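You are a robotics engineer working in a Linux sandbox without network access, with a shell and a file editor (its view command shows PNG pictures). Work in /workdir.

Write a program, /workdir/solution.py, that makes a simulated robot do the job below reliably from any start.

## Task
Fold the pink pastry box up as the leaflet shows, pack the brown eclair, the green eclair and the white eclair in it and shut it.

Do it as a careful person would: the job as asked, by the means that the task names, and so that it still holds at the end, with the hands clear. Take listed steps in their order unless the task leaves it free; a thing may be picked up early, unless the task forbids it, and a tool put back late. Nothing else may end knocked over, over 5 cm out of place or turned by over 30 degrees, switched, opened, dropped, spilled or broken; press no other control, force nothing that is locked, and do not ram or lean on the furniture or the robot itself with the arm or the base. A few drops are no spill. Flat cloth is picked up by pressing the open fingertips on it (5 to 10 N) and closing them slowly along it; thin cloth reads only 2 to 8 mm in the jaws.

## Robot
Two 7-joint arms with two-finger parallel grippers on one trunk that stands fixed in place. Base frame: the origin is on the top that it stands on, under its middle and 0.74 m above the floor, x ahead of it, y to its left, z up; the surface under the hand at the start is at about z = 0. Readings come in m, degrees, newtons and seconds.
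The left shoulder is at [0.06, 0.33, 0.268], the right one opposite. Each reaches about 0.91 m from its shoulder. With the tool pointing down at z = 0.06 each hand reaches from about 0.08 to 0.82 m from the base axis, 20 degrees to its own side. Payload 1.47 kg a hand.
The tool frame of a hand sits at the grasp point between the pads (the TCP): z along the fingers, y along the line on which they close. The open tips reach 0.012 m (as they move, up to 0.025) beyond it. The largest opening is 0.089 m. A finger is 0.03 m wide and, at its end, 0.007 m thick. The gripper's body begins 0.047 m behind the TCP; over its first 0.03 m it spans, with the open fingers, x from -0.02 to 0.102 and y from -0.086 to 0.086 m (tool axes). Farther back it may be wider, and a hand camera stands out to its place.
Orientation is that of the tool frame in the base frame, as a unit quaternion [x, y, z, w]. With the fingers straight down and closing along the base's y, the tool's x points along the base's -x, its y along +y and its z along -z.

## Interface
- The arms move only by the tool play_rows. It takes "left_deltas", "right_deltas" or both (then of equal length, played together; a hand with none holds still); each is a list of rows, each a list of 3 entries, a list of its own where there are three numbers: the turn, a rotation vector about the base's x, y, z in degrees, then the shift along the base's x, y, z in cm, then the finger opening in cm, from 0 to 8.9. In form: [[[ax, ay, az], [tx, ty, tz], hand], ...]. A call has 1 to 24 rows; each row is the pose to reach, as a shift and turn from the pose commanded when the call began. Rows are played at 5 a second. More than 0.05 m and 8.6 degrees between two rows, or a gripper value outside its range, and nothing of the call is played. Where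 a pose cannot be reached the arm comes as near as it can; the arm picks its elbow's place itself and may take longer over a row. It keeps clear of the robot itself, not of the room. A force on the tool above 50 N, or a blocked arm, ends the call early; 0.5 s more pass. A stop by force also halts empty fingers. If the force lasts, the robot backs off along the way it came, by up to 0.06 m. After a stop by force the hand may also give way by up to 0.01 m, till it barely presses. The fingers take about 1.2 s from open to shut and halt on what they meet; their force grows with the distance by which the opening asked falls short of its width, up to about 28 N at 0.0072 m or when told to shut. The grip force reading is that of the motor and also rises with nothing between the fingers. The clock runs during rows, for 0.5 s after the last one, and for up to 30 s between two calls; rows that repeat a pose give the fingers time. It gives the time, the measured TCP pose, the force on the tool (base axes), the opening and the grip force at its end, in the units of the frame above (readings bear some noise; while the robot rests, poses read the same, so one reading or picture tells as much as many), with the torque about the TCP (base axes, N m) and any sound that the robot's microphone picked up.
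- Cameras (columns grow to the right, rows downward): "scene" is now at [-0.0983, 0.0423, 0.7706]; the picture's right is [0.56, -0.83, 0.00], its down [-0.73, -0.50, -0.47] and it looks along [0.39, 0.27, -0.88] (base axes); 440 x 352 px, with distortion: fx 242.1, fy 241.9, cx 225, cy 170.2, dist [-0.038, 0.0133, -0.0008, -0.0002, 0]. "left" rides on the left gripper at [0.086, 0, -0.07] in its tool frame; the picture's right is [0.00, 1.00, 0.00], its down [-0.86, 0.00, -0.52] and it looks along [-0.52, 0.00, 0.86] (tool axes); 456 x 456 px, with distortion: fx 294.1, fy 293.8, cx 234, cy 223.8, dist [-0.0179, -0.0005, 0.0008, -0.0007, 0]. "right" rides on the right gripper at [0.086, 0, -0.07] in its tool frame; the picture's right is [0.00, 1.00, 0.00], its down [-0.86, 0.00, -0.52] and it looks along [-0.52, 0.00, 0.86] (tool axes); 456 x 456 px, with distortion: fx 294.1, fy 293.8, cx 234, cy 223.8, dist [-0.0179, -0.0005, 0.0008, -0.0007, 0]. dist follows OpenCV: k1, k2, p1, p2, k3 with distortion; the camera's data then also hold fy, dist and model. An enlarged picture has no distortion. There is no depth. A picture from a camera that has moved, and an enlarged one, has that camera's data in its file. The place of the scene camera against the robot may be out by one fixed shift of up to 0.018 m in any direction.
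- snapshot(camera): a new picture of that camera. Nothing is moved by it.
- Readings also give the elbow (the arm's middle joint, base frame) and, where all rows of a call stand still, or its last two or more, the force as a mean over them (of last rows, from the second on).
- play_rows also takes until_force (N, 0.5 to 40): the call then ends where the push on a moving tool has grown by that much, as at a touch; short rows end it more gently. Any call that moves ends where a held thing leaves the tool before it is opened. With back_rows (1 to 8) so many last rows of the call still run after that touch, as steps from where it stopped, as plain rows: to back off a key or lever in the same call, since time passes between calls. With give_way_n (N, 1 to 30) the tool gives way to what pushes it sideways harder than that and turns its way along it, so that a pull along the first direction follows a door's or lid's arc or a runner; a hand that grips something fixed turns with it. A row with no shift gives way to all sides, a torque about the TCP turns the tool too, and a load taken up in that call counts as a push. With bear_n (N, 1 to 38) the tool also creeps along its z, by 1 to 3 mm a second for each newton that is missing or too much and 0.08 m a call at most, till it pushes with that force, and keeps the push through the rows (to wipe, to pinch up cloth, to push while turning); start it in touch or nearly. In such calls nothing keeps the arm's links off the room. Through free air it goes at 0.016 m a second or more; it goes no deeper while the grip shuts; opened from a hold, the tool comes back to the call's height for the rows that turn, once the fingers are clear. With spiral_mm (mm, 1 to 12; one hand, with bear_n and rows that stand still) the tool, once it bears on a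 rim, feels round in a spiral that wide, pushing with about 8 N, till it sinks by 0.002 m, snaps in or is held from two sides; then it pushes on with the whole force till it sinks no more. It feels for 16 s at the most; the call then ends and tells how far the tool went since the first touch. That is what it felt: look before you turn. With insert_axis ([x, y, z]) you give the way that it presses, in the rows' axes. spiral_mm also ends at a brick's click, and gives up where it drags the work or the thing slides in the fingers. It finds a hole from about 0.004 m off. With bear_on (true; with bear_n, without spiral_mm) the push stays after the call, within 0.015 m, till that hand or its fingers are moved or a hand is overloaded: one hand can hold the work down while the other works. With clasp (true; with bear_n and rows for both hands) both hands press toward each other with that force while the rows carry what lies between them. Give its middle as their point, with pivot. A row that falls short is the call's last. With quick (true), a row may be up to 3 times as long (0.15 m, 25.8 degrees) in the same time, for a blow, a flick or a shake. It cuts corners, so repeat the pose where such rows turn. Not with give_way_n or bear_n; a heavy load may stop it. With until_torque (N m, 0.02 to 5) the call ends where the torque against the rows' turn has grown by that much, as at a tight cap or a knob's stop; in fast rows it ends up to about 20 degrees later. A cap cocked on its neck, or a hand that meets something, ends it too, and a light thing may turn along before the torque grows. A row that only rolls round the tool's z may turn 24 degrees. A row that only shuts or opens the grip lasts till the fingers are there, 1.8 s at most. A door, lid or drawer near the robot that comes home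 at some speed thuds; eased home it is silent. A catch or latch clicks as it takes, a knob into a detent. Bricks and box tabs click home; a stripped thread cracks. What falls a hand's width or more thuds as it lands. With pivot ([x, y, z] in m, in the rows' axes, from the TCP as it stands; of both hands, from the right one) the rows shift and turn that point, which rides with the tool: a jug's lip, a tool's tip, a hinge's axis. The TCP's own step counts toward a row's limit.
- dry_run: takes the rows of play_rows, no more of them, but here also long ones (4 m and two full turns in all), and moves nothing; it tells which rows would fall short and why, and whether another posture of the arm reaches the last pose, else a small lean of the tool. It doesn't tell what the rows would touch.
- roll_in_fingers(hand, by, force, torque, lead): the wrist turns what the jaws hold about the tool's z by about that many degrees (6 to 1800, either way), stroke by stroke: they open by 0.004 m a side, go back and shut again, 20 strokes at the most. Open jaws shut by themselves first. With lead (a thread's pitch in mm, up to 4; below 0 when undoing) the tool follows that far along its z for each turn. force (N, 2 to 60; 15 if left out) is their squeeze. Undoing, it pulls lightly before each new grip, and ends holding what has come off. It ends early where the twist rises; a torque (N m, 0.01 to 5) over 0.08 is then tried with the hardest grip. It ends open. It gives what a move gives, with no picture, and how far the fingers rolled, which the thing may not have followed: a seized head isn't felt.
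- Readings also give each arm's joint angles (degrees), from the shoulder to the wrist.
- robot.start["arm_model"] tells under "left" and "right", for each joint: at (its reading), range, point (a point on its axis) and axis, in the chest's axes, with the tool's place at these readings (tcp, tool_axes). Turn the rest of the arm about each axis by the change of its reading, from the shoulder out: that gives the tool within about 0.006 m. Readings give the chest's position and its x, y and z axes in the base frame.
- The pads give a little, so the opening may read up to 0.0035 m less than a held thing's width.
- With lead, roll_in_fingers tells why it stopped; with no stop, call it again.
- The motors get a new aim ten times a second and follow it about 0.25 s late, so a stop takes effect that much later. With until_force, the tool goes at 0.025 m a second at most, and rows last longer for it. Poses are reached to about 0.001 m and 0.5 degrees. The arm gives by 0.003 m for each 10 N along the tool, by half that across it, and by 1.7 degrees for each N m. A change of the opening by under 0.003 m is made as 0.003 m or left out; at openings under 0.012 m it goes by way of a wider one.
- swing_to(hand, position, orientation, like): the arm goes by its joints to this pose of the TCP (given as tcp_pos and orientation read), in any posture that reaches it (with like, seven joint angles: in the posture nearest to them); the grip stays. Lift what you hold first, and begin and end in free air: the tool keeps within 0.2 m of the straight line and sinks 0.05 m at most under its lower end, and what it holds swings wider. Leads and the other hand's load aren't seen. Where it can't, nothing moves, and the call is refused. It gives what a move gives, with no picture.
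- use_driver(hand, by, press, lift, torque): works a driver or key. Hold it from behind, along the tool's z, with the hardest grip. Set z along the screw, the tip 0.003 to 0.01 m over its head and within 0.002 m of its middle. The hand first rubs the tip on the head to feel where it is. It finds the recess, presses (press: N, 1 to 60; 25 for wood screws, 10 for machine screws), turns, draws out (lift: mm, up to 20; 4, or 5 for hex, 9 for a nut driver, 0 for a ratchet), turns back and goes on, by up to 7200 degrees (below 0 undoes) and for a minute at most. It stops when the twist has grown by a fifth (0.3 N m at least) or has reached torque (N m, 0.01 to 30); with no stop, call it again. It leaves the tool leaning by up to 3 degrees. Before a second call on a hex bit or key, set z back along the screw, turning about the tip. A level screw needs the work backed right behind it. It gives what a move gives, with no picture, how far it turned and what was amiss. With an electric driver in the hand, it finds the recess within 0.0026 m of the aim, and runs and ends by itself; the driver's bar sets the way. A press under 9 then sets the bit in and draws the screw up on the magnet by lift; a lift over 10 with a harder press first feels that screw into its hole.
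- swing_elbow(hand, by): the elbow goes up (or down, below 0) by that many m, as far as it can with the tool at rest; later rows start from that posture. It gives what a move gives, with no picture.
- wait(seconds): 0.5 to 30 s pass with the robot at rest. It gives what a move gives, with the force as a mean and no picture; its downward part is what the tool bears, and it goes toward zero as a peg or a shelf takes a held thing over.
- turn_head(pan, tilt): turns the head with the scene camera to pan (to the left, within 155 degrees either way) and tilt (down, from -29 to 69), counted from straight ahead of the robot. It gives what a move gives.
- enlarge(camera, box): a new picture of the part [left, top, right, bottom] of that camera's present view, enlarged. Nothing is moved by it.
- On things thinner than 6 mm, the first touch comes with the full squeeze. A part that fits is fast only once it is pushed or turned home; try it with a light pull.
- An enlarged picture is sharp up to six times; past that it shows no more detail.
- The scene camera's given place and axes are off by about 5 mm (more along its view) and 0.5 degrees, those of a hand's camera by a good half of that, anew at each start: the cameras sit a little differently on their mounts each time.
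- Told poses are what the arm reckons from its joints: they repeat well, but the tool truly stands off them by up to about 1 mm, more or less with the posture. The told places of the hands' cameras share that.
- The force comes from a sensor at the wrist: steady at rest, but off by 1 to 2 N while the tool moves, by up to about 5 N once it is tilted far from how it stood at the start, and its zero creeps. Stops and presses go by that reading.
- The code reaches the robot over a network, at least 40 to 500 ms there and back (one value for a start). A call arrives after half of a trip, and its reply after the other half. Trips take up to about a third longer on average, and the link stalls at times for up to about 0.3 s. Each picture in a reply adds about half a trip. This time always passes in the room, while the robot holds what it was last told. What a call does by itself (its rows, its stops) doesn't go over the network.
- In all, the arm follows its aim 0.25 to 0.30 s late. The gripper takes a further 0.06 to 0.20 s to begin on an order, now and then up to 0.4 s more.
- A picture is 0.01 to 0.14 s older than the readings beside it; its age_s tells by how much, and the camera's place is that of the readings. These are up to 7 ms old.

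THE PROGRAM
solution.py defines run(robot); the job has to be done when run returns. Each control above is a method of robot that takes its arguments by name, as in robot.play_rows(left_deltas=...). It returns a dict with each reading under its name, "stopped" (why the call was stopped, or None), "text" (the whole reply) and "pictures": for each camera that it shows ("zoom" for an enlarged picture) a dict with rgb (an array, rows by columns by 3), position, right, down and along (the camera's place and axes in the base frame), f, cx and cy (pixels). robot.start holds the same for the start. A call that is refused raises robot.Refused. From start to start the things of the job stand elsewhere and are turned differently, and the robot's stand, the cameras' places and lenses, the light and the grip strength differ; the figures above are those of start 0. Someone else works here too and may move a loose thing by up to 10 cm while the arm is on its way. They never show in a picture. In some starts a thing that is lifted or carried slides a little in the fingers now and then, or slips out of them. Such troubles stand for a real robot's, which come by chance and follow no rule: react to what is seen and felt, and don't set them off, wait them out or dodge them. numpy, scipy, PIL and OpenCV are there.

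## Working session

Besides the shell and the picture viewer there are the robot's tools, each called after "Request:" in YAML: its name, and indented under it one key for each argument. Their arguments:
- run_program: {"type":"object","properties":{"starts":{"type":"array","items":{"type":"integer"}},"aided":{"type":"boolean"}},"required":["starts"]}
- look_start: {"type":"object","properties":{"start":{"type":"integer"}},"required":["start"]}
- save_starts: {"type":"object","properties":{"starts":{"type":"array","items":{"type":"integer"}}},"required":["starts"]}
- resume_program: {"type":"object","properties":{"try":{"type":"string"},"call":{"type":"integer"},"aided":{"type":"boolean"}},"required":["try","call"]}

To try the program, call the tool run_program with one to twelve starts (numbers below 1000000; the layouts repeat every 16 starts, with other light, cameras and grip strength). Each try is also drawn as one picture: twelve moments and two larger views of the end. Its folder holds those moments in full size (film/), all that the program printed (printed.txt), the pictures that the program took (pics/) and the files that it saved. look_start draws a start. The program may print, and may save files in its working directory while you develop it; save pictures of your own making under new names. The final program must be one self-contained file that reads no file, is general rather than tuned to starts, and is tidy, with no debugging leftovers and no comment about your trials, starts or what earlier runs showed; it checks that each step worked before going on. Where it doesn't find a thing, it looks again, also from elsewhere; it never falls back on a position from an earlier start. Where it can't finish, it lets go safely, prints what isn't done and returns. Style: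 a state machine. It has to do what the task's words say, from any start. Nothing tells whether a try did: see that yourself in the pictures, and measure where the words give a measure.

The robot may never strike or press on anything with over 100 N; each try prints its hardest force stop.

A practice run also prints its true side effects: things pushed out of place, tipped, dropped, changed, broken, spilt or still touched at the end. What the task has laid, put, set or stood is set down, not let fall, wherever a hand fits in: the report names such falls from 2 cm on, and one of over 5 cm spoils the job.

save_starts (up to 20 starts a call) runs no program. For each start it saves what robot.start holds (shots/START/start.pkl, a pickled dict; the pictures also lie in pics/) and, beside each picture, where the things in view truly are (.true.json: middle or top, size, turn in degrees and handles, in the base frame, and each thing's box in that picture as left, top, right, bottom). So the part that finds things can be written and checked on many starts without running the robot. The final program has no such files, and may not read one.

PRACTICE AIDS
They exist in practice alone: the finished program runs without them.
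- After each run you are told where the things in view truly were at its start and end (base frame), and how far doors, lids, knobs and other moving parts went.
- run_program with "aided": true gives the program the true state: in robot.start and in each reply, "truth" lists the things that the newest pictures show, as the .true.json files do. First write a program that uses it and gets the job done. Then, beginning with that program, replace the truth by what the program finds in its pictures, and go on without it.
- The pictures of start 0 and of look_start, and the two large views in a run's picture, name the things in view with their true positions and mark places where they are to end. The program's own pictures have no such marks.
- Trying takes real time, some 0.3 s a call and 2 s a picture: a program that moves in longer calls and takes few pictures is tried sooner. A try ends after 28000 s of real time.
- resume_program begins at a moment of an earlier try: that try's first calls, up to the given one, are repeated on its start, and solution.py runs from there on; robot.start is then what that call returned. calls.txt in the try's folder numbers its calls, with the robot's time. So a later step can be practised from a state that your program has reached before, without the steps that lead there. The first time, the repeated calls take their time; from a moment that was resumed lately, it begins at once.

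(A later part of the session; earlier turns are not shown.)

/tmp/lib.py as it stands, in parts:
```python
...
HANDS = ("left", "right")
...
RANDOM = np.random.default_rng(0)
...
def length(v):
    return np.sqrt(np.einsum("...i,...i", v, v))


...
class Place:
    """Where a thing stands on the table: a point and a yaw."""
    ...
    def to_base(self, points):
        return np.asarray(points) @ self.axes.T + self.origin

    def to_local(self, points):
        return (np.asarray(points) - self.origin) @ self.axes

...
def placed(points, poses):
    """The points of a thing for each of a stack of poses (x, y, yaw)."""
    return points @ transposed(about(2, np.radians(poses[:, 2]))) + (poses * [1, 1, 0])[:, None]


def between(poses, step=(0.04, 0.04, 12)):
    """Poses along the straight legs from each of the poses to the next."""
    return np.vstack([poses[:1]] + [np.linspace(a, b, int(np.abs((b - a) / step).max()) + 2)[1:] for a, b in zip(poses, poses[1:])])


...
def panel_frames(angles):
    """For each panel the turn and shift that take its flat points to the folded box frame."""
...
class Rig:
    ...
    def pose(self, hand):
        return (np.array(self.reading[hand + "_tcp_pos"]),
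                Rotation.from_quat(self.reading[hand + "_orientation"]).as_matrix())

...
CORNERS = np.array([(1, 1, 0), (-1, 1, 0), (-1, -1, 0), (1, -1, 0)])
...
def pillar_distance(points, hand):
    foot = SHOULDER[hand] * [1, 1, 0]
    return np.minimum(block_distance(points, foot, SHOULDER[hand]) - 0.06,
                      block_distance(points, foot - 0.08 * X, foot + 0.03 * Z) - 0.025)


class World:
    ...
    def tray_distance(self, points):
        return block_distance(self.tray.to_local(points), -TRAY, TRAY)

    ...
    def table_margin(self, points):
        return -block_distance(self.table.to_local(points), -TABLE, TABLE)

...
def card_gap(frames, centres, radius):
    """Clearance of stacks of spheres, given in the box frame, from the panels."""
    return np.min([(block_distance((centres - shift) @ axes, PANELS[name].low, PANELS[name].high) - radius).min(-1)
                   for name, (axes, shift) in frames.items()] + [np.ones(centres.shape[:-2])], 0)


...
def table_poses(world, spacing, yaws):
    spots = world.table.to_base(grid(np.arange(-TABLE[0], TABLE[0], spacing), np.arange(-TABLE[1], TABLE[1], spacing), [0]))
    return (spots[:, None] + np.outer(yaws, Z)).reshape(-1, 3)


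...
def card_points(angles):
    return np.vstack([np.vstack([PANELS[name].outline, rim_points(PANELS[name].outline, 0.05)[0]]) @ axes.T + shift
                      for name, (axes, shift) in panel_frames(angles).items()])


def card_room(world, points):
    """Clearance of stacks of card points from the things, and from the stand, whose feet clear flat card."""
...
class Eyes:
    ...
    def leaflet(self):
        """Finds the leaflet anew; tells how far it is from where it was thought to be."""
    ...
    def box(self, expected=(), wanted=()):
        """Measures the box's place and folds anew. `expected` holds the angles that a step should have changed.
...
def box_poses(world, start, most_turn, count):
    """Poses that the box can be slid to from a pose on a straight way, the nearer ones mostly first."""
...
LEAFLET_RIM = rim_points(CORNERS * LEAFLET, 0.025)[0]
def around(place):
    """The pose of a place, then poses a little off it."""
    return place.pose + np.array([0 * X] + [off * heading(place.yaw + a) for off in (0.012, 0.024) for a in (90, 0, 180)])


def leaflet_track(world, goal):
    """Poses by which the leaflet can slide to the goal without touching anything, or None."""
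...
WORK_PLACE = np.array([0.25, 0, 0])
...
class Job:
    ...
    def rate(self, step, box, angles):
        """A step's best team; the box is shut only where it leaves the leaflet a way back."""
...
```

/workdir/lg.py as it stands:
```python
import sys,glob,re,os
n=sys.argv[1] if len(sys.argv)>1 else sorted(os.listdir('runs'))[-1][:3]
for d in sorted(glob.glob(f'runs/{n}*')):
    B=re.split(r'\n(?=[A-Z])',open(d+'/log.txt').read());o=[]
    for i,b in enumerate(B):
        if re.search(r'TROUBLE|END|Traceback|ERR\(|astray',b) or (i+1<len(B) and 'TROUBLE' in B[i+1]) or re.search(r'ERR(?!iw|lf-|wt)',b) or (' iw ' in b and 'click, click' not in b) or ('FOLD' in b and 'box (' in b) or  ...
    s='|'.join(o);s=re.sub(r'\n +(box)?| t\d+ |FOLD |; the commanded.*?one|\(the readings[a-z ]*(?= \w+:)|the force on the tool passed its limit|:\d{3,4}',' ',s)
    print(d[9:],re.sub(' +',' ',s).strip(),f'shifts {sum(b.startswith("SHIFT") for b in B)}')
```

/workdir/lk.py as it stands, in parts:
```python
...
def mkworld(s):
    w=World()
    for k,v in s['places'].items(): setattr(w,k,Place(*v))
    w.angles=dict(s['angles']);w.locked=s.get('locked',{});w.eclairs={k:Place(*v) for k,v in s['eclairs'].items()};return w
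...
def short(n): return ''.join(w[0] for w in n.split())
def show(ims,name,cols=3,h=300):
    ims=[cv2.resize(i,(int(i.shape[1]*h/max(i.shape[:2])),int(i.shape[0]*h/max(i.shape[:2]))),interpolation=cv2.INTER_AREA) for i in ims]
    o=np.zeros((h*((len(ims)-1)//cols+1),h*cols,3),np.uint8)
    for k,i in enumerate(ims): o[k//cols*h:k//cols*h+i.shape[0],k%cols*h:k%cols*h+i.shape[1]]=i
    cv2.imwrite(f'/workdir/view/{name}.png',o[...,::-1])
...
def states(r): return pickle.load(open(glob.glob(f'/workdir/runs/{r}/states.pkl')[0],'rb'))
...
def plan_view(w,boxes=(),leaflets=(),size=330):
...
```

```bash
cd /workdir; cat lk.py; cat dev/k.py; cat lays.py; cat d.sh; ls dev; cat py
```

```text
import sys,pickle,time,glob;sys.path.insert(0,'/workdir')
from fake import lib,draw
L=lib('/tmp/lib.py');globals().update({k:v for k,v in L.__dict__.items() if not k.startswith('__')})
np.set_printoptions(precision=3,suppress=True,linewidth=200,legacy='1.25')
def mkworld(s):
    w=World()
    for k,v in s['places'].items(): setattr(w,k,Place(*v))
    w.angles=dict(s['angles']);w.locked=s.get('locked',{});w.eclairs={k:Place(*v) for k,v in s['eclairs'].items()};return w
def rgb(p): return cv2.imdecode(p['rgb'],1)
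def V(p,off): return View(p['camera'],dict(p,rgb=rgb(p)),[Postures(h,p['joints'][h]).spheres(p['gap'][h])[0] for h in HANDS],off[CAMERAS.index(p['camera'])])
def looks(r): return pickle.load(open(glob.glob(f'/workdir/runs/{r}/looks.pkl')[0],'rb'))
def short(n): return ''.join(w[0] for w in n.split())
def show(ims,name,cols=3,h=300):
    ims=[cv2.resize(i,(int(i.shape[1]*h/max(i.shape[:2])),int(i.shape[0]*h/max(i.shape[:2]))),interpolation=cv2.INTER_AREA) for i in ims]
    o=np.zeros((h*((len(ims)-1)//cols+1),h*cols,3),np.uint8)
    for k,i in enumerate(ims): o[k//cols*h:k//cols*h+i.shape[0],k%cols*h:k%cols*h+i.shape[1]]=i
    cv2.imwrite(f'/workdir/view/{name}.png',o[...,::-1])
def trace(r): return pickle.load(open(glob.glob(f'/workdir/runs/{r}/trace.pkl')[0],'rb'))
def states(r): return pickle.load(open(glob.glob(f'/workdir/runs/{r}/states.pkl')[0],'rb'))
def tr(r,a,b,box=None):
    box=box or mkworld([s for n,s in states(r) if s['call']<=a][-1]).box
    for n,name,k,x in trace(r):
        if a<=n<=b and name=='play_rows':
            for h in HANDS:
                if h+'_deltas' in k: print(n,h[0],len(k[h+'_deltas']),(box.to_local(x[h+'_tcp_pos'])*1e3).round(1),'F',(np.array(x[h+'_force'])@box.axes).round(),round(x[h+'_finger_gap']*1e3),(x['stopped'] or '')[:18])
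def near(h,q,oq=None,gap=0):
    s=Postures(h,np.array(q,float)).spheres(gap)[0];out=[]
    def m(name,ia,B,RB,ib=None):
        ia=np.nonzero(ia)[0];d=length(s[ia][:,None]-B)-RADIUS[ia][:,None]-RB;i,j=np.unravel_index(d.argmin(),d.shape);out.append(f'{name} {d.min()*1e3:.0f} (s{ia[i]}/L{LINK[ia[i]]}-{j if ib is None else np.nonzero(ib)[0][j]})')
    for a in range(0,5): b=LINK==a;m(f'L{a}',LINK>=max(a+3,4),s[b],RADIUS[b],b)
    m('post',LINK>0,POST,POST_RADIUS)
    if oq is not None: m('other',LINK>0,Postures(OTHER[h],np.array(oq,float)).spheres(0)[0],RADIUS)
    return ', '.join(out)
def boxlooks(*runs):
    for r in runs:
        for i,l in enumerate(x for x in looks(r) if 'box' in x['kind']):
            off=l['before']['offsets'].copy();yield f'{r[:3]}{r[9:]}.{i}',l,mkworld(l['before']).box_state(),mkworld(l.get('true') or l['after']).box_state(),off,[V(p,off) for p in l['pics']]
NM=[short(n) for n in PANELS]
def overlay(p,v,st):
    im=rgb(p).copy();sh=Shape(st)
    for i,pn in enumerate(PANELS.values()): cv2.polylines(im,[np.int32(v.project(sh.at(np.full(len(pn.outline),i),pn.outline)).clip(-9999,9999))],True,(0,255,0),1)
    return np.uint8(im*np.where(v.uncovered()[...,None],1,[.6,.6,1]))
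def dots(p,v,st,reach=.0025):
    im=np.uint8(rgb(p)*np.where(v.uncovered()[...,None],1,[.6,.6,1]));sh=Shape(st)
    for i,pn in enumerate(PANELS.values()): cv2.polylines(im,[np.int32(v.project(sh.at(np.full(len(pn.outline),i),pn.outline)).clip(-9999,9999))],True,(255,255,0),1)
    for g in Edges(v,sh,reach).goal: cv2.circle(im,tuple(np.int32(g).tolist()),2,(0,255,0),-1)
    return im
def eyes(l,off):
    w=mkworld(l['before']);e=Eyes(None,w);e.offsets=off;e.calibration=off.copy();e.known=l['before']['known'];return e
def job(s):
    from fake import Fake
    j=Job(Fake(L,0));j.world=w=mkworld(s);j.rig.reading=dict(j.rig.reading)
    for h in HANDS: j.rig.reading[h+'_joint angles']=[15,0,0,110,0,70,0.]
    j.groups=[[x for x in g if x.title in k] for g,k in zip(j.groups[len(j.groups)-len(s['groups']):],s['groups'])];j.leaflet_home=None if s['home'] is None else Place(*s['home']);return j,w
def swings(*runs):
  for r in runs:
    last=None
    for n,name,k,x in trace(r):
      if name in('swing_to','refused') and last and 'like' in k:
        h=k['hand'];q=np.array(k['like']);got=np.array(x[h+'_joint angles'])
        e=length(Postures(h,q).spheres(0)-Postures(h,got).spheres(0))[0,LINK>2].max()
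        yield dict(r=r,n=n,h=h,a=np.array(last[h+'_joint angles']),q=q,got=got,refused=name=='refused',bad=name=='refused' or e>.025,o=np.array(x[OTHER[h]+'_joint angles']),last=last,x=x)
      if 'left_tcp_pos' in x: last=x
def ang(r,a,b,names='ls rs lfe rfe lbe rbe fw wt iw'):
    for l in looks(r):
        if a<=l['before']['call']<=b and l.get('true'):
            t=l['true'];print(l['before']['call'],l['kind'][:4],((l['after']['places']['box']-t['places']['box'])*[1e3,1e3,1]).round(1),(t['places']['box']*[1e3,1e3,1]).round(1),*[f"{short(n)}{v:.0f}" for n,v in t['angles'].items() if short(n) in names.split()])
def pics(r,a,b): return [rgb(p) for l in looks(r) for p in l['pics'] if a<=p['call']<=b]
TERMS='leaflet tray wall opillar post table own wrist'.split()
def why(w,hand,pts,tools,gap=.05):
    """for each start posture: how far it gets, and what stops it"""
    q,_=solve_postures(hand,pts[:1],tools[:1]);alive=np.ones(len(q),bool);out=[]
    for k in range(len(pts)):
        good=np.ones(len(q),bool)
        if k: q,good=follow(hand,q,np.repeat(pts[k:k+1],len(q),0),np.repeat(tools[k:k+1],len(q),0))
        if not len(q): return 'no ik'
        a=Postures(hand,q);g=np.array(w.room_gaps(hand,a.spheres(gap)));J=a.jacobian()*np.array([1,1,1,.25,.25,.25])[:,None];ag=np.sqrt(np.abs(np.linalg.eigvalsh(J@transposed(J))[:,0]))
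        bad={**{n:x<=LEAST_GAP for n,x in zip(TERMS,g)},'ik':~good,'agil':ag<=.025,**{f'j{i+1}':np.minimum(q-JOINT_LOW,JOINT_HIGH-q)[:,i]<=8 for i in range(7)}}
        new=alive&~np.any(list(bad.values()),0)
        if not new.any(): return f'k{k}/{len(pts)} n{alive.sum()} '+' '.join(f'{n}{(b&alive).sum()}' for n,b in bad.items() if (b&alive).sum()>.3*alive.sum())+f' best{g.min(0)[alive].max()*1e3:.0f}'
        alive=new
    return f'ok{alive.sum()}'
def plan_view(w,boxes=(),leaflets=(),size=330):
    im=np.full((size,size,3),255,np.uint8)
    def px(p): p=np.asarray(p);return np.int32(np.stack([(.75-p[...,1]),(.95-p[...,0])],-1)*size/1.5)
    def poly(p,c): cv2.polylines(im,[px(p)],True,c,1)
    poly(w.table.to_base(CORNERS*TABLE),(0,0,0));poly(w.tray.to_base(CORNERS*TRAY),(0,150,0))
    for l in (w.leaflet,*leaflets): poly(l.to_base(CORNERS*LEAFLET),(0,0,255))
    for c in ((0,0),(.06,.33),(.06,-.33)): cv2.circle(im,px(c).tolist(),int(.06*size/1.5),(90,90,90),-1)
    for i,b in enumerate(boxes):
        poly(b.to_base(PANELS['floor'].outline),(255,120,160));poly(b.to_base([0*Y,.25*Y]),(255,0,0));cv2.putText(im,str(i),px(b.origin).tolist(),0,.4,(0,0,0))
    return im
def route(r):
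    o=[];B=[]
    for n,s in states(r):
        w=mkworld(s)
        if n in('fold','pick','shift') and (not B or length(w.box.origin-B[-1].origin)>.02 or abs(w.box.yaw-B[-1].yaw)>8): B.append(w.box);o.append(f"{len(B)-1}:{short([g for g in s['groups'] if g][0][0])[2:]}")
    print(r,*o);return plan_view(w,B,[Place(*states(r)[2][1]['places']['leaflet'])],400)


# ---- dev harness: logging and data collection
import time, pickle, sys, traceback
LOG=open('log.txt','w');T0=time.time();LOOKS=[];TRACE=[];NCALL=[0];TH={};CUR=[]
np.set_printoptions(precision=3,suppress=True,linewidth=200,legacy='1.25')
def log(*a): print(*a,file=LOG); LOG.flush()
def short(n): return ''.join(w[0] for w in n.split())
def P(p): return '(%d %d %.1f)'%(round(p.pose[0]*1e3),round(p.pose[1]*1e3),wrap(p.yaw))
class Spy:
    def __init__(s,r): s.r=r;s.start=r.start;s.Refused=r.Refused
    def __getattr__(s,n):
        def f(**k):
            NCALL[0]+=1
            try: r=getattr(s.r,n)(**k)
            except s.Refused:
                NCALL[0]-=1
                TRACE.append((NCALL[0],'refused',k,{a:b for a,b in JOB.rig.reading.items() if 'joint' in a}))
                raise
            TRACE.append((NCALL[0],n,k,{a:b for a,b in r.items() if a not in('pictures','truth')}))
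            if r.get('heard'): log('  heard',r['heard'])
            if n in('snapshot','enlarge') and r.get('pictures'):
                p=dict(next(iter(r['pictures'].values())));p['rgb']=cv2.imencode('.png',np.asarray(p['rgb'],np.uint8))[1]
                p.update(camera=k['camera'],joints={h:JOB.rig.joints(h) for h in HANDS},gap=dict(JOB.rig.gap),truth=r.get('truth'),call=NCALL[0]);CUR.append(p)
                for t in r.get('truth',[]): TH[t['name']]=t
            return r
        return f
def true_box(angles):
    A,B=[],[];angles=dict(angles)
    for n in PANELS:
        if 'pink pastry box '+n in TH: angles[n]=TH['pink pastry box '+n]['now']
    fr=panel_frames(angles)
    for n,p in PANELS.items():
        t=TH.get('pink pastry box '+n)
        if t and (p.parent=='floor' or 'pink pastry box '+p.parent in TH):
            ax,sh=fr[p.parent]; pv=p.pivot.copy()
            if 'ear' in n: pv[0]=np.sign(pv[0])*.1025
            A.append((ax@pv+sh)[:2]);B.append(t['pivot'][:2])
    b=TH.get('pink pastry box')
    if b: A.append([0,0]);B.append(b['centre'][:2])
    if len(A)<3: return Place(*b['centre'][:2],b['yaw']) if b else None,angles
    A=np.array(A)@[1,1j];B=np.array(B)@[1,1j]
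    w=((B-B.mean())*(A-A.mean()).conj()).sum();w/=abs(w);o=B.mean()-w*A.mean()
    return Place(o.real,o.imag,np.degrees(np.angle(w))),angles
def snap_state(j):
    w=j.world
    return dict(call=NCALL[0],places={k:getattr(w,k).pose for k in('box','leaflet','tray','table')},angles=dict(w.angles),eclairs={k:v.pose for k,v in w.eclairs.items()},
      offsets=j.eyes.offsets.copy(),known=j.eyes.known.copy(),groups=[[s.title for s in g] for g in j.groups],locked=w.locked,home=j.leaflet_home and j.leaflet_home.pose)
SEEN={};STATES=[]
def wrap_eyes(name):
    f=getattr(Eyes,name)
    def g(self,*a):
        w=self.world;before=snap_state(JOB);old=w.box;true=None
        if name!='eclairs': CUR.clear()
        TH.clear()
        try:
            r=f(self,*a)
            if 'box' in name:
                r=length(w.box.origin-old.origin)
                e=''
                if TH:
                    b,an=true_box(w.angles)
                    if b:
                        b=Place(*b.pose[:2],old.yaw+wrap(b.yaw-old.yaw));true=snap_state(JOB);true['places']['box']=b.pose;true['angles']=an;d=w.box.pose-b.pose
                        e=(P(Place(*d)) if (np.abs(d)>[.0025,.0025,1]).any() else '')+' '.join(f'{short(n)}{w.angles[n]-v:+.0f}' for n,v in an.items() if abs(w.angles[n]-v)>(30 if n in FRONT[1:] else 7));e=e and 'ERR'+e
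                    if len(CUR)>4: e+=f' v{len(CUR)}'
                ch={n:v for n,v in w.angles.items() if abs(v-SEEN.get(n,0))>5};SEEN.update(ch)
                if ch or r>.008 or e: log('  box',P(w.box)*bool(r>.008),*[f'{short(n)}={v:.0f}' for n,v in ch.items()],e)
            elif name=='eclairs': log('  ecl',''.join(k[0] for k in r),*[P(Place(*w.box.to_local(v.origin)[:2],wrap(v.yaw-w.box.yaw,180))) for k,v in w.eclairs.items() if k in r and length(v.origin-w.box.origin)<.1])
            elif name=='leaflet': log('  lf',P(w.leaflet),*([round(length(w.leaflet.origin[:2]-TH['leaflet']['centre'][:2])*1e3)] if 'leaflet' in TH else []))
            elif name=='survey': log('  ',P(w.box),P(w.leaflet),P(w.table))
            return r
        finally: LOOKS.append(dict(kind=name,args=[copy.copy(x) for x in a] if 'box' in name else None,before=before,after=snap_state(JOB),pics=list(CUR),true=true));CUR.clear()
    setattr(Eyes,name,g)
def wrap_state(s):
    n=s.name.lower();f=getattr(Job,n)
    def g(self):
        STATES.append((n,snap_state(self)))
        x=''
        if n=='fold': x=short(self.step.title)[2:]+f' {sum(c.cost for c in self.team):.0f}'
        if n!='plan': log(s.name,f"#{NCALL[0]} t{self.rig.reading['time_s']:.0f}",x)
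        return f(self) if sum(x[0]!='plan' for x in STATES)<=MAX_STATES else State.DONE
    setattr(Job,n,g)
_at=Job.after_trouble
def at(self,state,e):
    log('TROUBLE',str(e)[:110],*[f.name+':'+str(f.lineno) for f in traceback.extract_tb(e.__traceback__) if f.name not in('g','run','play','call')])
    import io,contextlib
    with contextlib.redirect_stdout(io.StringIO()): r=_at(self,state,e)
    return r if self.setbacks<=MAX_SETBACKS else State.DONE
Job.after_trouble=at
_tr=travel
def travel(rig,world,goals,*a):
    if a: log('  astray')
    try: _tr(rig,world,goals,*a)
    except Trouble as e:
        if 'no free' in str(e): pickle.dump((snap_state(JOB),{h:rig.joints(h) for h in HANDS},dict(rig.gap),goals),open(f'route{NCALL[0]}.pkl','wb'))
        raise
MAX_SETBACKS=3;MAX_STATES=999;RESUME=None
def run(robot):
    global JOB,MAX_STATES
    for n in('box','confirm_box','eclairs','leaflet','survey','calibrate'): wrap_eyes(n)
    for s in list(State)[:-1]: wrap_state(s)
    JOB=j=Job(Spy(robot));w=j.world
    try:
        if RESUME:
            _,MAX_STATES,(n,s)=min(RESUME,key=lambda r:length(np.array(r[0])-(robot.start['left_joint angles']+robot.start['right_joint angles'])));NCALL[0]=s['call']
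            for k,v in s['places'].items(): setattr(w,k,Place(*v))
            w.angles=s['angles'];w.locked=s.get('locked',{});w.eclairs={k:Place(*v) for k,v in s['eclairs'].items()};j.eyes.offsets[:]=s['offsets'];j.eyes.known=s['known'];SEEN.update(w.angles)
            j.groups=[[x for x in g if x.title in k] for g,k in zip(j.groups[len(j.groups)-len(s['groups']):],s['groups'])];j.leaflet_home=None if s['home'] is None else Place(*s['home']);j.eyes.calibration=s['offsets'].copy()
            j.survey=lambda:(j.eyes.head_view(0),State[n.upper()])[1]
        j.run()
    except Exception: log(traceback.format_exc()[-900:])
    finally:
        log('END',f"t{j.rig.reading['time_s']:.0f} real {time.time()-T0:.0f} left",sum(map(len,j.groups)));pickle.dump(LOOKS,open('looks.pkl','wb'));pickle.dump(STATES,open('states.pkl','wb'));pickle.dump(TRACE,open('trace.pkl','wb'))
import numpy as np
# box | leaflet | tray | table (x,y,yaw: +y toward back wall)
TA=(.38+.18/2*1.0,0,0)
def tabA(front=-.37,door=1.255):
    u=door/2**.5-.6;v=front/2**.5+.4
    return ((u+v)/2**.5,(u-v)/2**.5,-135)
LAY={0:((.124,.187,143),(.281,.016,-132),(.34,.524,45),tabA()),
2:((.163,.171,147),(.321,.001,-127),(.383,.522,153),tabA()),
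6:((.221,.262,137),(.324,.03,-140),(.432,.453,109),tabA()),
8:((.098,.137,126),(.303,-.037,-134),(.318,.345,155),tabA()),
9:((.151,.184,157),(.364,.029,-129),(.308,.428,-3),tabA()),
11:((.221,.239,145),(.346,.014,-127),(.394,.472,-11),tabA()),
13:((.186,.207,146),(.438,.11,-123),(.382,.478,129),tabA()),
14:((.127,.189,124),(.345,.009,-154),(.415,.49,-8),tabA()),
15:((.169,.172,121),(.35,.003,-133),(.375,.363,-47),tabA()),
4:((.137,.196,179),(.426,.26,-93),(.148,.542,142),(.35,.175,-90)),
10:((.123,.168,-171),(.427,.29,-69),(.128,.513,176),(.35,.175,-90)),
1:((.2043,-.1293,-19.7),(-.13,-.284,89),(.095,-.48,-177),(-.045,-.175,90)),
3:((.087,-.156,-27),(-.21,-.169,78.5),(.119,-.551,-28),(-.155,-.18,90)),
7:((.076,.149,16),(-.176,.017,91),(.121,-.168,15),(-.137,.122,90))}
#!/bin/bash
cd /workdir; echo "$@" | tr ' ' '\n' | xargs -P2 -I{} timeout 1500 python3 dry.py {}
for s in "$@"; do echo -n "$s: "; grep -v 'survey\|SURVEY\|FIND\|ecl \|CALIB\|calib' /tmp/dry$s/log.txt | tr '\n' '|' | sed 's/|  box//g; s/#[0-9]* t[0-9]* //g; s/FOLD //g; s/ [a-z]*=[0-9]*//g' | python3 -c "
import sys,re;s=sys.stdin.read();last=[0]
def f(m):
    r='' if m[0]==last[0] else m[0];last[0]=m[0];return r
print(re.sub(r' \([-\d. ]*\)',f,s))"; done
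base0.py
e1.py
e2.py
e3.py
e4.py
e5.py
e6.py
h.py
k.py
kin0.py
l.py
s1.py
t1.py
t2.py
t3.py
t4.py
t5.py
t6.py
t7.py
t8.py
t9.py
u1.py
x1.py
x2.py
#!/bin/bash
cd /workdir; (echo "from lk import *"; cat) > /tmp/_s.py; PYTHONPATH=$PYTHONPATH:/workdir python3 /tmp/_s.py "$@"
```

```bash
cd /workdir; cat src/g_stage.py; cat dry.py; python3 lg.py 067 | cut -c1-1500
```

```text
# ---------------------------------------------------------------- the steps of the leaflet

FRONT = ("front wall", "wall top", "inner wall")
LID = ("lid", "lid flap", "left lid wing", "right lid wing")


def card_points(angles):
    return np.vstack([np.vstack([PANELS[name].outline, rim_points(PANELS[name].outline, 0.05)[0]]) @ axes.T + shift
                      for name, (axes, shift) in panel_frames(angles).items()])


def card_room(world, points):
    """Clearance of stacks of card points from the things, and from the stand, whose feet clear flat card."""
    things = np.minimum(world.leaflet_distance(points), world.tray_distance(points))
    stand = np.min([pillar_distance(points, hand) for hand in HANDS]
                   + [length(points - centre) - radius for centre, radius in zip(POST[:6], POST_RADIUS)], 0)
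    return (np.minimum(things, world.wall_distance(points)).min(-1),
            np.where(points[..., 2] > 0.012, stand, 1).min(-1))


class Step:
    """A part of the job. `result` holds the angles that it gives to panels; the `witnesses` must be seen after it."""

    result, witnesses, locks = {}, (), False


class Folding(Step):
    """A fold by one hand while the other holds the box. It has worked once its panel is at `enough` degrees."""

    def __init__(self, work, holder, enough, result, sweep=(), worked=()):
        self.name, self.work, self.holder = work.name, work, holder
        self.enough, self.result, self.sweep, self.worked = enough, result, sweep, worked
        self.title, self.witnesses, self.angles = "folding the " + work.name, [work.name], None

    def is_done(self, world):
        return world.angles[self.name] >= self.enough

    def prepare(self, angles):
        """Works out the ways, and the points that the card will newly pass through."""
        if angles != self.angles:
            self.angles, self.ways = dict(angles), {}
            now = card_points(angles)
            later = np.array([card_points({**angles, **state}) for state in (self.result, *self.sweep)])
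            self.swept = np.vstack([now[:1], later[length(later - now) > 0.003]])

    def best(self, rig, world, box, angles):
        """The cost and the choices of the best team with the box at that place."""
        def options(hand, part, most, worked=()):
            if part not in self.ways:
                self.ways[part] = part.ways(angles)
            return choices(world, box, angles, hand, rig.joints(hand), self.ways[part], most, worked)

        self.prepare(angles)
        best = (np.inf, None)
        for hand in HANDS if min(card_room(world, box.to_base(self.swept))) > 0 else ():
            workers = options(hand, self.work, 40, self.worked)
            if workers and workers[0].cost < best[0]:
                best = min(best, self.helped(workers, functools.partial(options, OTHER[hand])), key=lambda team: team[0])
        return best

    def helped(self, workers, options):
        return best_team(workers, options(self.holder, 200))

    def run(self, rig, world, team):
        worker, holder = team
        self.holder.hold(rig, world.box, holder.hand, holder.way)
        self.work.do(rig, world.box, worker.hand, worker.way)
        self.holder.let_go(rig, world.box, holder.hand, holder.way)


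class Locking(Folding):
    """Rolls the front wall over the ears and clicks its tabs into the floor."""

    locks = True

    def __init__(self):
        walls = ("front wall", "left side", "right side")
        result = {**dict.fromkeys(walls + ("left front ear", "right front ear"), 89.5), "wall top": 81, "inner wall": 99}
        super().__init__(Rolling(), Squaring(), 80, result, worked=FRONT)
        self.seating, self.witnesses, self.signs = Seating(), walls, 0

    def is_done(self, world):
        """The walls must stay upright; each of the two clicks that was not heard calls for another go."""
        return self.signs >= 3 and min(world.angles[name] for name in self.witnesses) > self.enough

    def helped(self, workers, options):
        """The helper first squares the sides and must then be able to seat the wall."""
        holders, seaters, best = options(self.holder, 200), options(self.seating, 200, FRONT), (np.inf, None)
        for worker in workers:
            cost, team = best_team([worker], holders)
            best = min(best, (0.7 * (cost + self.seater(worker, seaters)[0]), team), key=lambda team: team[0])
        return best

    @staticmethod
    def seater(worker, seaters):
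        return best_team([Choice(worker.hand, worker.way, worker.joints[-1:], 0)], seaters)

    def run(self, rig, world, team):
        worker, hand, rig.clicks = team[0], team[1].hand, 0
        super().run(rig, world, team)
        world.angles.update(self.result)
        rig.grip(hand, 0)
        for _ in range(3):
            pair = self.seater(worker, choices(world, world.box, world.angles, hand, rig.joints(hand), self.ways[self.seating], 200, FRONT))[1]
            if pair and rig.clicks < 2:
                world.shunned[hand].append(pair[1].joints[0])
                with contextlib.suppress(Refusal):
                    travel(rig, world, {hand: pair[1].joints[0]})
                    self.seating.do(rig, world.box, hand, pair[1].way)
        self.work.let_go(rig, world.box, worker.hand, worker.way)
        self.signs += 1 + rig.clicks


class Closing(Folding):
    """One hand brings the lid over while the other tucks its flap in."""

    def __init__(self):
        super().__init__(Shutting(), Tucking(), 172, {"back wall": 88, "lid": 93, "lid flap": 86}, [{"back wall": 70}], LID)

    def is_done(self, world):
        return world.angles["back wall"] + world.angles["lid"] >= self.enough

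    def run(self, rig, world, team):
        box, shutting, tucking = world.box, self.work, self.holder
        (pusher, push), (tucker, tuck) = ((choice.hand, choice.way) for choice in team)
        astride = functools.partial(shutting.astride, push.tool)
        tucking.hold(rig, box, tucker, tuck)
        rig.through(pusher, box.to_base(push.path), step=0.012)
        rig.play({pusher: track(box, np.linspace(push.path[-1], astride(57), 9), push.tool, np.linspace(0, shutting.GAP, 9))})
        tucking.let_go(rig, box, tucker, tuck)
        rig.through(pusher, box.to_base(astride(64)), step=0.004)
        bend, lead = np.split(tuck.path, [len(tucking.BEND)])
        rig.through(tucker, box.to_base(bend), step=0.006)
        rig.play({pusher: track(box, [astride(stage[0]) for stage in tucking.LEAD], push.tool, shutting.GAP),
                  tucker: track(box, lead, tuck.tool, 0)}, until_force=15)
        rig.through(tucker, box.to_base([lead[-1] - 0.02 * Y, tuck.points[0]]))
        rig.through(pusher, box.to_base(astride(93)), step=0.003, until_force=15)
        rig.through(pusher, box.to_base(np.array([astride(88), push.points[-1]]) + 0.003 * Y), step=0.005)


def folding_steps():
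    """The steps in their order; those in one group may go in any order."""
    words = (("left", -1), ("right", 1))
    sides = [Folding(Raising(f"{word} side", 141, (-0.045, 0, 0.045)),
                  Pressing([(-0.03 * s, y) for y in (-0.04, 0, 0.045)], 90 + 90 * s, 34),
                  55, {f"{word} side": 69}, [{f"{word} side": 25}]) for word, s in words]
    ears = [[Folding(Sweeping(f"{word} {end} ear", over), Pressing([(0, y)], 90 * np.sign(y), 12), rest - 12, {f"{word} {end} ear": rest})
             for word, _ in words] for end, over, rest, y in (("back", 164, 82, -0.15), ("front", 140, 72, 0.2))]
    front = Folding(RaisingFront(), Pressing([(x, 0.045) for x in (-0.03, 0, 0.03)], 90, 34),
                 35, {"front wall": 52, "inner wall": 22}, [{"front wall": 15}], FRONT)
    wings = [Folding(Raising(f"{word} lid wing", 166, (-0.0145 * s,)),
                  Pressing([(-0.025 * s, 0.17), (-0.025 * s, 0.22)], 90 + 90 * s, 34),
                  72, {f"{word} lid wing": 86}, [{f"{word} lid wing": 25}]) for word, s in words]
    flap = Folding(Raising("lid flap", 100, (0,)), Pressing([(0, 0.14), (0, 0.16)], -90, 34), 30, {"lid flap": 48})
    lifting = Folding(Lifting(), Pressing([(-0.02, -0.03), (0.02, -0.03)], -90, 20), 10, {"back wall": 16}, [{"back wall": 40}], LID)
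    pushing = Folding(Pushing(), Pressing([(0, -0.03)], -90, 20), 27, {"back wall": 38}, [{"back wall": 70}], LID)
    return [sides, *ears, [front], [Locking()], wings + [flap], [lifting], [pushing]]
"""dry.py LAYOUT: the state machine on the kinematic stand-in, with ideal eyes"""
import sys,os;sys.path.insert(0,'/workdir');s=int(sys.argv[1]);os.makedirs(f'/tmp/dry{s}',exist_ok=True);os.chdir(f'/tmp/dry{s}');os.environ['OMP_NUM_THREADS']='1'
from fake import *
from lays import LAY
L=lib();R=Fake(L,{9:25,15:31}.get(s,s));E=L.Eyes;B,LF,TR,TB=[L.Place(*p) for p in LAY[s]]
def survey(e): w=e.world;w.box,w.leaflet,w.table=B,LF,TB;return [types.SimpleNamespace(sees=lambda p:np.ones(len(p),bool))]
EC={c:L.Place(*TR.to_base([x,0,0])[:2],TR.yaw) for c,x in zip(("brown","green","white"),(-.066,0,.066))}
E.survey=survey;E.view=E.close_view=E.head_view=lambda *a:1;E.fit_blank=lambda *a:1;E.leaflet=E.box=lambda *a:0;L.pastry_places=lambda *a:[TR]
def ec(e,v): e.world.eclairs.update(EC);e.world.tray=TR;return list(EC)
E.eclairs=ec
L.Packing.check_held=lambda *a:None
def bx(e,exp=(),w=()): e.world.angles.update(exp);return 0
E.box=E.confirm_box=bx;st=L.Packing.stow
def stow(p,rig,box,*a): st(p,rig,box,*a);EC[p.colour]=L.Place(*box.to_base(p.slot)[:2],box.yaw)
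L.Packing.stow=stow;E.calibration=0
sd=L.Seating.do
def seat(x,rig,*a): rig.clicks=2;sd(x,rig,*a)
L.Seating.do=seat
L.run(R)
start10 CLEAR #27 lf (426 288 -66.2) 2 lf (431 544 -69.0) 22| #186 lfe 1 astray lfe=72 |CARRY #467 ERR(-1 3 0.6)|SHIFT #563 ERR(3 3 -0.4)|RESTORE #609 lf (430 551 -69.2) 22 lf (414 551 -67.2) 8 lf (426 293 -58.8) 7|END real 1990 left 0 shifts 4
start11 #62 ls 2 astray ls=69 | #252 iw 2 astray heard click, click fw=89 wt=86 iw=104 ls=90 lfe=90 rs=90 rfe=84 | #533 l 1 bw=92 l=85 lf=83 ERRl-8|END real 2027 left 0 shifts 3
start12 PICK #629 astray|TROUBLE right hand would fall short: row 16, 17, 18, 19, 20, 21, 22 (row 16: the arm would meet the robot's body; shor pick take_places rehearse |END real 2144 left 0 shifts 8
start2 #271 iw 3 astray heard click, click fw=89 wt=86 iw=103 ls=90 lfe=90 rs=89 rfe=85 |PICK #552 ecl |TROUBLE the white eclair is not where it was pick |PICK #570 ecl |TROUBLE the white eclair is not where it was pick |PICK #600 ecl |TROUBLE the white eclair is not where it was pick |PICK #623 ecl w|TROUBLE the white eclair has been moved pick |END real 1873 left 2 shifts 3
start5 SHIFT #82 astray| #111 ls 2|TROUBLE no free way for the arms fold take_places travel travel | #115 ls 3 ls=16 |TROUBLE folding the left side has not worked fold |SHIFT #477 |TROUBLE no place on the table serves for the next step shift |SHIFT #480 |TROUBLE no place on the table serves for the next step shift |SHIFT #483 |TROUBLE no place on the table serves for the next step shift |SHIFT #486 |TROUBLE no place on the table serves for the next step shift |END real 1734 left 8 shifts 8
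start6 #71 ls 2 astray ls=69 | #130 rs 2 rs=20 |TROUBLE folding the right side has not worked fold |RESTORE #592 lf (685 264 -137.8) 13|TROUBLE the leaflet's way back is blocked restore |RESTORE #598 lf (684 264 -138.0) 12|TROUBLE the leaflet's way back is blocked restore |RESTORE #604 lf (694 262 -139.0) 20|TROUBLE the leaflet's way back is blocked restore |RESTORE #610 lf (687 264 -138.2) 14|TROUBLE the leaflet's way back is blocked restore |END real 1750 left 0 shifts 3
start7 #49 rs 2 astray astray|TROUBLE an arm came to another posture than planned fold take_places travel travel travel travel travel travel swing | #165 lbe 1 (220 134 18.4) |TROUBLE folding the left back ear has not worked fold | #338 fw 2 rs=68 |TROUBLE folding the front wall has not worked fold |END real 2453 left 0 shifts 9
start8 SHIFT #104 astray astray| #265 lfe 1 astray astray lfe=77 | #446 rlw 3 rlw=22 |TROUBLE folding the right lid wing has not worked fold |SHIFT #519 ERR(1 1 -1.0)| #539 bw 2 astray bw=36 |SHIFT #604 astray astray|TROUBLE an arm came to another posture than planned shift take_places travel travel travel travel travel travel swing |PICK #675 astray ecl wbg|CARRY #785 |TROUBLE stopped in row 2 (left hand): the held thing left the tool carry carry go_along through |SHIFT #857 |TROUBLE no place on the table serves for the next step shift |SHIFT #860 |TROUBLE no place on the table serves for the next step shift |SHIFT #863 |TROUBLE no place on the table serves for the next step shift |SHIFT #866 |TROUBLE no place on the table serves for the next step shift |END real 6012 left 2 shifts 14
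```

```bash
cd /workdir; ./py <<'E'
S=states('067_start5');n,s=[x for x in S if x[0]=='shift'][-1]
j,w=job(s);j.groups=[g for g in j.groups if g];print(w.box.pose,w.table.pose,{short(k):round(v) for k,v in w.angles.items()},[x.title for x in j.groups[0]])
t=time.time();d=box_poses(w,w.box.pose,90,1200);print(len(d),d.min(0),d.max(0),time.time()-t)
card=card_points(w.angles);print(len(card),card_room(w,w.box.to_base(card)))
P=RANDOM.uniform((-.1,-.5,-180),(.4,.5,180),(6000,3));P=P[w.table_margin(placed(CORNERS*.05+.01*Y,P)).min(1)>.01];r=card_room(w,placed(card,P));print(len(P));P=P[(r[0]>.012)&(r[1]>.005)];print(len(P))
t=time.time();ok=[]
for p in P[:300]:
    c,_=j.rate(j.groups[0][0],Place(*p),w.angles)
    if c<99: ok.append([*p,c])
ok=np.array(ok);print(len(ok),time.time()-t);print((ok[np.argsort(ok[:,2])][::max(1,len(ok)//14)]*[100,100,1,1]).round().astype(int).tolist())
E
```

```text
[ 0.053  0.184 93.384] [-0.145 -0.19  90.   ] {'f': 0, 'fw': 89, 'wt': 81, 'iw': 99, 'bw': 0, 'l': 0, 'lf': 48, 'ls': 90, 'lfe': 89, 'lbe': 87, 'llw': 0, 'rs': 89, 'rfe': 90, 'rbe': 86, 'rlw': 84} ['folding the left lid wing']
376 [-0.246  0.072  3.755] [  0.197   0.251 103.434] 1.46742844581604
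226 (0.03233752603214263, 0.009798495273684829)
2885
232
34 32.08602476119995
[[16, 1, -180, 2], [18, 21, -177, 3], [11, 16, -167, 4], [4, 16, -123, 2], [1, 19, -118, 2], [2, 17, -102, 2], [3, 17, -88, 2], [0, 18, -82, 4], [-1, -15, -77, 2], [6, -14, -65, 2], [4, -16, -46, 4], [14, -15, -28, 3], [16, -3, -7, 3], [-8, 17, 38, 3], [-7, 19, 44, 4], [-9, 19, 74, 2], [17, 14, 173, 3]]
```

```bash
cd /workdir; ./py <<'E'
def gaps(w,poses):
    points=placed(LEAFLET_RIM,poses);frames=panel_frames(w.angles)
    return np.array([w.tray_distance(points).min(1), w.table_margin(points).min(1), card_gap(frames, w.box.to_local(points), 0),np.min([pillar_distance(points, hand) for hand in HANDS], (0, 2)), length(points).min(1) - 0.08])
n,s=[x for x in states('067_start8') if x[0]=='clear'][0];j,w=job(s)
print(w.leaflet.pose,w.table.pose,w.tray.pose,w.box.pose,gaps(w,w.leaflet.pose[None]).T)
goals=table_poses(w,.04,[w.leaflet.yaw]);room=length(placed(LEAFLET_RIM,goals)-WORK_PLACE).min(1);o=np.argsort(.1*length(goals-w.leaflet.pose)-np.minimum(room,.36));G=goals[o][room[o]>.2]
ok=[g for g in G if leaflet_track(w,g) is not None];print(len(G),len(ok),np.array(ok[:3]))
w8=w
n,s=[x for x in states('067_start6') if x[0]=='restore'][1];j,w=job(s);h=j.leaflet_home
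print(w.leaflet.pose,h.pose,w.table.pose,w.box.pose,gaps(w,np.array([w.leaflet.pose,h.pose])).T,[leaflet_track(w,g) is not None for g in around(h)])
for b in (.04,.08): print(gaps(w,between([w.leaflet.pose,h.pose+w.leaflet.axes[:,1]*b,h.pose])).min(1))
n,s=[x for x in states('067_start6') if x[0]=='restore'][0];w0=mkworld(s);print(w0.leaflet.pose,[leaflet_track(w0,g) is not None for g in around(h)])
show([plan_view(w8,[w8.box]),plan_view(w,[w.box],[h])],'a',2,330)
E
```

```text
[  0.302  -0.03  226.25 ] [  0.226   0.028 225.   ] [  0.321   0.345 155.   ] [  0.095   0.138 126.077] [[0.056 0.205 0.024 0.114 0.062]]
315 1 [[  0.679   0.085 226.25 ]]
[  0.685   0.264 222.25 ] [  0.326   0.037 221.25 ] [  0.313   0.114 225.75 ] [  0.302   0.281 190.864] [[0.09  0.018 0.087 0.373 0.428]
 [0.093 0.225 0.004 0.173 0.036]] [False, True, True, True, True, False, False]
[0.072 0.018 0.004 0.173 0.036]
[0.09  0.018 0.004 0.173 0.036]
[  0.681   0.265 222.25 ] [False, True, True, True, True, False, False]
```

```bash
cd /workdir; cat src/h_eyes.py; grep -n "^def \|^class " src/e_see.py | tr '\n' ' '
```

```text
class Eyes:
    """Takes pictures and keeps the world up to date with them."""

    CAMERA = np.array([0.086, 0, -0.07])     # a hand's camera and the middle of its free view, in tool axes
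    SIGHT = unit([-0.42, 0, 0.9])
    NEARBY = grid(np.arange(-0.14, 0.15, 0.02), np.arange(-0.14, 0.15, 0.02), np.arange(-48, 49, 8))

    def __init__(self, rig, world):
        self.rig, self.world = rig, world
        self.offsets = np.zeros((len(CAMERAS), 9))
        self.known = np.diag(MOUNT_ERROR ** -2)

    def view(self, camera, box=None):
        robot = self.rig.robot
        picture = robot.enlarge(camera=camera, box=box)["pictures"]["zoom"] if box else robot.snapshot(camera=camera)["pictures"][camera]
        return View(camera, picture, [self.rig.spheres(hand) for hand in HANDS], self.offsets[CAMERAS.index(camera)])

    def head_view(self, pan):
        self.rig.call("turn_head", pan=pan, tilt=69)
        self.scene = self.view("scene")
        return self.scene

    def face(self, point):
        """Turns the head to a point unless that is well inside its view."""
        if np.abs(self.scene.project(point) - self.scene.centre).max() > 0.4 * self.scene.focal[0]:
            self.head_view(float(np.clip(bearing(point - POST[-1]), -150, 150)))

    def close_view(self, points):
        """The part of the head's view that holds the points, enlarged."""
        pixels = self.scene.project(points)
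        corners = np.clip([pixels.min(0) - 18, pixels.max(0) + 18], 0, self.scene.pink.shape[::-1])
        return self.view("scene", corners.astype(int).ravel().tolist() if np.ptp(corners, axis=0).min() > 30 else None)

    def hand_view(self, target, distance, hands=HANDS, yaws=None):
        """Brings a hand's camera over a point, each time from another side; None if no hand can look there."""
        ways, yaws = [], RANDOM.uniform(0, 360, 6) if yaws is None else yaws
        for yaw, lean, more in itertools.product(yaws, (20, 0), (0, 0.06)):
            tool = pointing_down(yaw, lean, yaw + 180)
            ways.append(Way([-tool @ (self.CAMERA + self.SIGHT * (distance + more))], tool, 0.089, more * 8 - lean / 40))
        team = lone_team(self.rig, self.world, Place(*target[:2], 0), {}, ways, hands)[1]
        if team:
            with contextlib.suppress(Refusal):
                take_places(self.rig, self.world, team)
                return self.view(team[0].hand)
        return None

    def survey(self):
        """Finds the table, the leaflet and the blank; gives the views."""
        world = self.world
        views = [self.head_view(pan) for pan in (-130, -65, 65, 130, 0)]
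        world.table, clearness = find_table(views)
        views += [self.view(hand) for hand in HANDS]
        world.leaflet, likeness = find_leaflet(views, table_poses(world, 0.02, range(0, 360, 8)))
        if abs(wrap(world.leaflet.yaw - world.table.yaw)) > 90:
            world.table = world.table.moved(0, 0, 180)
        first = find_box(views, world, table_poses(world, 0.025, range(0, 360, 8)))[0]
        turned = find_box(views, world, table_poses(world, 0.025, first.yaw + np.arange(60, 300, 8)))[0]
        world.box = max(first, turned, key=lambda place: self.fit_blank(views, place))
        if clearness < 1 or likeness < 0.1 or self.fit_blank(views, world.box) < 0.6:
            raise Trouble("the table, the leaflet or the blank is not to be seen")
        return views

    def fit_blank(self, views, place):
        """Fits the flat blank, and the cameras' offsets with it; tells how well its outline agrees."""
        self.offsets[:] = 0
        fit = Fit(views, np.append(place.pose, np.zeros(len(PANELS))), np.append((0.02, 0.02, 5), [0.01] * len(PANELS)),
                  self.offsets, np.diag(MOUNT_ERROR ** -2), (0.02, 0.012, 0.008, 0.005, 0.003, 0.003))
        self.known = np.linalg.inv(fit.errors[len(fit.state):, len(fit.state):])
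        self.calibration = self.offsets.copy()
        self.world.box = Place(*fit.state[:3])
        return fit.agreement

    def calibrate(self):
        """Looks at the blank from two sides with each hand, which shows how the cameras sit."""
        world, views = self.world, []
        middle = world.box.to_base(0.03 * Y)
        for hand in HANDS:
            views.append(self.hand_view(middle, 0.36, [hand], range(0, 360, 30)))
            yaw = bearing(self.rig.pose(hand)[1][:, 0])
            views.append(self.hand_view(middle, 0.25, [hand], yaw + np.arange(100, 261, 20)))
            views.append(self.close_view(world.box.to_base(card_points({}))))
        if self.fit_blank([view for view in views if view], world.box) < 0.7:
            raise Trouble("the views of the blank do not agree")

    def leaflet(self):
        """Finds the leaflet anew; tells how far it is from where it was thought to be."""
        world, old = self.world, self.world.leaflet
        self.face(old.origin)
        views, box = [self.close_view(old.to_base(CORNERS * 0.28 + 0.1 * Z))], Shape(world.box_state())
        near, far = (find_leaflet(views, old.pose + shifts, box) for shifts in (np.zeros((1, 3)), self.NEARBY))
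        if far[1] < 0.06:
            raise Trouble("the leaflet is not where it should be")
        world.leaflet = (far if far[1] > 1.25 * near[1] else near)[0]
        return length(world.leaflet.origin - old.origin)

    def fit(self, views, state, spread):
        fits = []
        for reaches in ((0.012, 0.008, 0.005, 0.003, 0.003), (0.004, 0.003, 0.003)):
            self.offsets[:] = self.calibration
            fits.append(Fit(views, state, np.append((0.01, 0.01, 3), spread), self.offsets, self.known, reaches))
        return max(fits, key=lambda fit: fit.score)

    def measure(self, views, guesses, unsure):
        """The best fit: searches the table around if need be, and tries all angles for doubtful panels."""
        world = self.world
        loose = [name for name in PANELS if set(lineage(name)) & set(unsure)]
        raised = [name for name, (axes, _) in panel_frames(world.angles).items() if axes[2, 2] < 0.998]
        spread = [12 if name in unsure else 0.7 if name in world.locked else 3 if name in loose + raised else 0.01
                  for name in PANELS]
        best = max((self.fit(views, state, spread) for state in guesses), key=lambda fit: fit.score)
        if best.agreement < 0.7:
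            place = find_box(views, world, world.box.pose + self.NEARBY)[0]
            best = max(best, *(self.fit(views, np.append(place.pose, state[3:]), spread) for state in guesses),
                       key=lambda fit: fit.found.sum() * fit.agreement)
        for name in loose * 2:
            family = np.array([name in lineage(other) for other in PANELS])
            if best.found[family].sum() < 0.7 * best.expected[family].sum() + (6 if name in unsure else -4):
                trials, cuts = np.tile(best.state, (41, 1)), family[RIM_PANEL] & RIM_IS_CUT
                trials[1:, 3 + list(PANELS).index(name)] = np.linspace(-24 if "ear" in name else 0, 132, 40)
                found, expected = np.stack([edge_counts(views, trial, 0.004, cuts) for trial in trials], 1)
                k = edge_score(found, expected).argmax()
                if found[k].sum() > found[0].sum() + (3 if name in unsure else 8):
                    best = max(best, self.fit(views, trials[k], spread), key=lambda fit: fit.score)
        self.offsets[:] = self.calibration
        return best

    def box_views(self):
        world = self.world
        self.face(world.box.origin)
        return [self.view(hand) for hand in HANDS] + [self.close_view(world.box.to_base(card_points(world.angles)))]

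    def box(self, expected=(), wanted=()):
        """Measures the box's place and folds anew. `expected` holds the angles that a step should have changed.

        A hand looks from other sides till the place and the angles of the `wanted` panels are certain.
        """
        world, guesses = self.world, [self.world.box_state()]
        if expected:
            world.angles.update(expected)
            guesses.insert(0, world.box_state())
        views = self.box_views()
        for distance in (0.24, 0.34, 0.28, None):
            fit = self.measure(views, guesses, expected)
            if fit.is_plausible():
                world.box = Place(*fit.state[:3])
                if fit.is_certain(wanted) or not distance:
                    world.angles.update(zip(PANELS, fit.state[3:]))
                    return
            view = distance and self.hand_view(world.box.to_base(0.05 * Y), distance)
            if view:
                views += [view, self.close_view(world.box.to_base(CORNERS * 0.25))]
        raise Trouble("the box is not to be made out")

    def confirm_box(self):
        """A last look before the hands go down; as they may hide much, it counts only if it is clear."""
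        world, floor = self.world, PANELS["floor"].outline
        fit = self.measure(self.box_views(), [world.box_state()], ())
        off = length(Place(*fit.state[:3]).to_base(floor) - world.box.to_base(floor)).max()
        if fit.is_plausible() and (fit.is_certain() or off > 0.008):
            world.box = Place(*fit.state[:3])
        if fit.expected.sum() > 30 and (off > 0.008 or fit.agreement < 0.5):
            raise Refusal("the box is not where it was")

    def eclairs(self, view):
        """Notes the eclairs in a view, and their tray; gives their colours."""
        world = self.world
        found = {icing_colour(view, place): place for place in pastry_places([view], world, 0.004)[::-1]} if view else {}
        found.pop(None, None)
        world.eclairs.update(found)
        unpacked = [place.origin for place in found.values() if length(place.origin - world.box.origin) > 0.07]
        if unpacked:
            tray, clearness = find_tray(view, world, unpacked[0])
            world.tray = tray if clearness > 0.11 else world.tray
        return list(found)
10:class View: 85:def sample(image, pixels, how=cv2.INTER_LINEAR): 91:class Template: 118:def on_face(spots): 123:def find_table(views): 148:def table_poses(world, spacing, yaws): 153:def find_leaflet(views, poses, box=None): 164:def find_box(views, world, poses): 180:def pastry_places(views, world, cell): 208:def icing_colour(view, place): 221:def find_tray(view, world, point): 241:class Shape: 264:class Edges: 326:def edge_counts(views, state, reach=0.0025, chosen=slice(None)): 333:def edge_score(found, expected): 337:class Fit: 
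```

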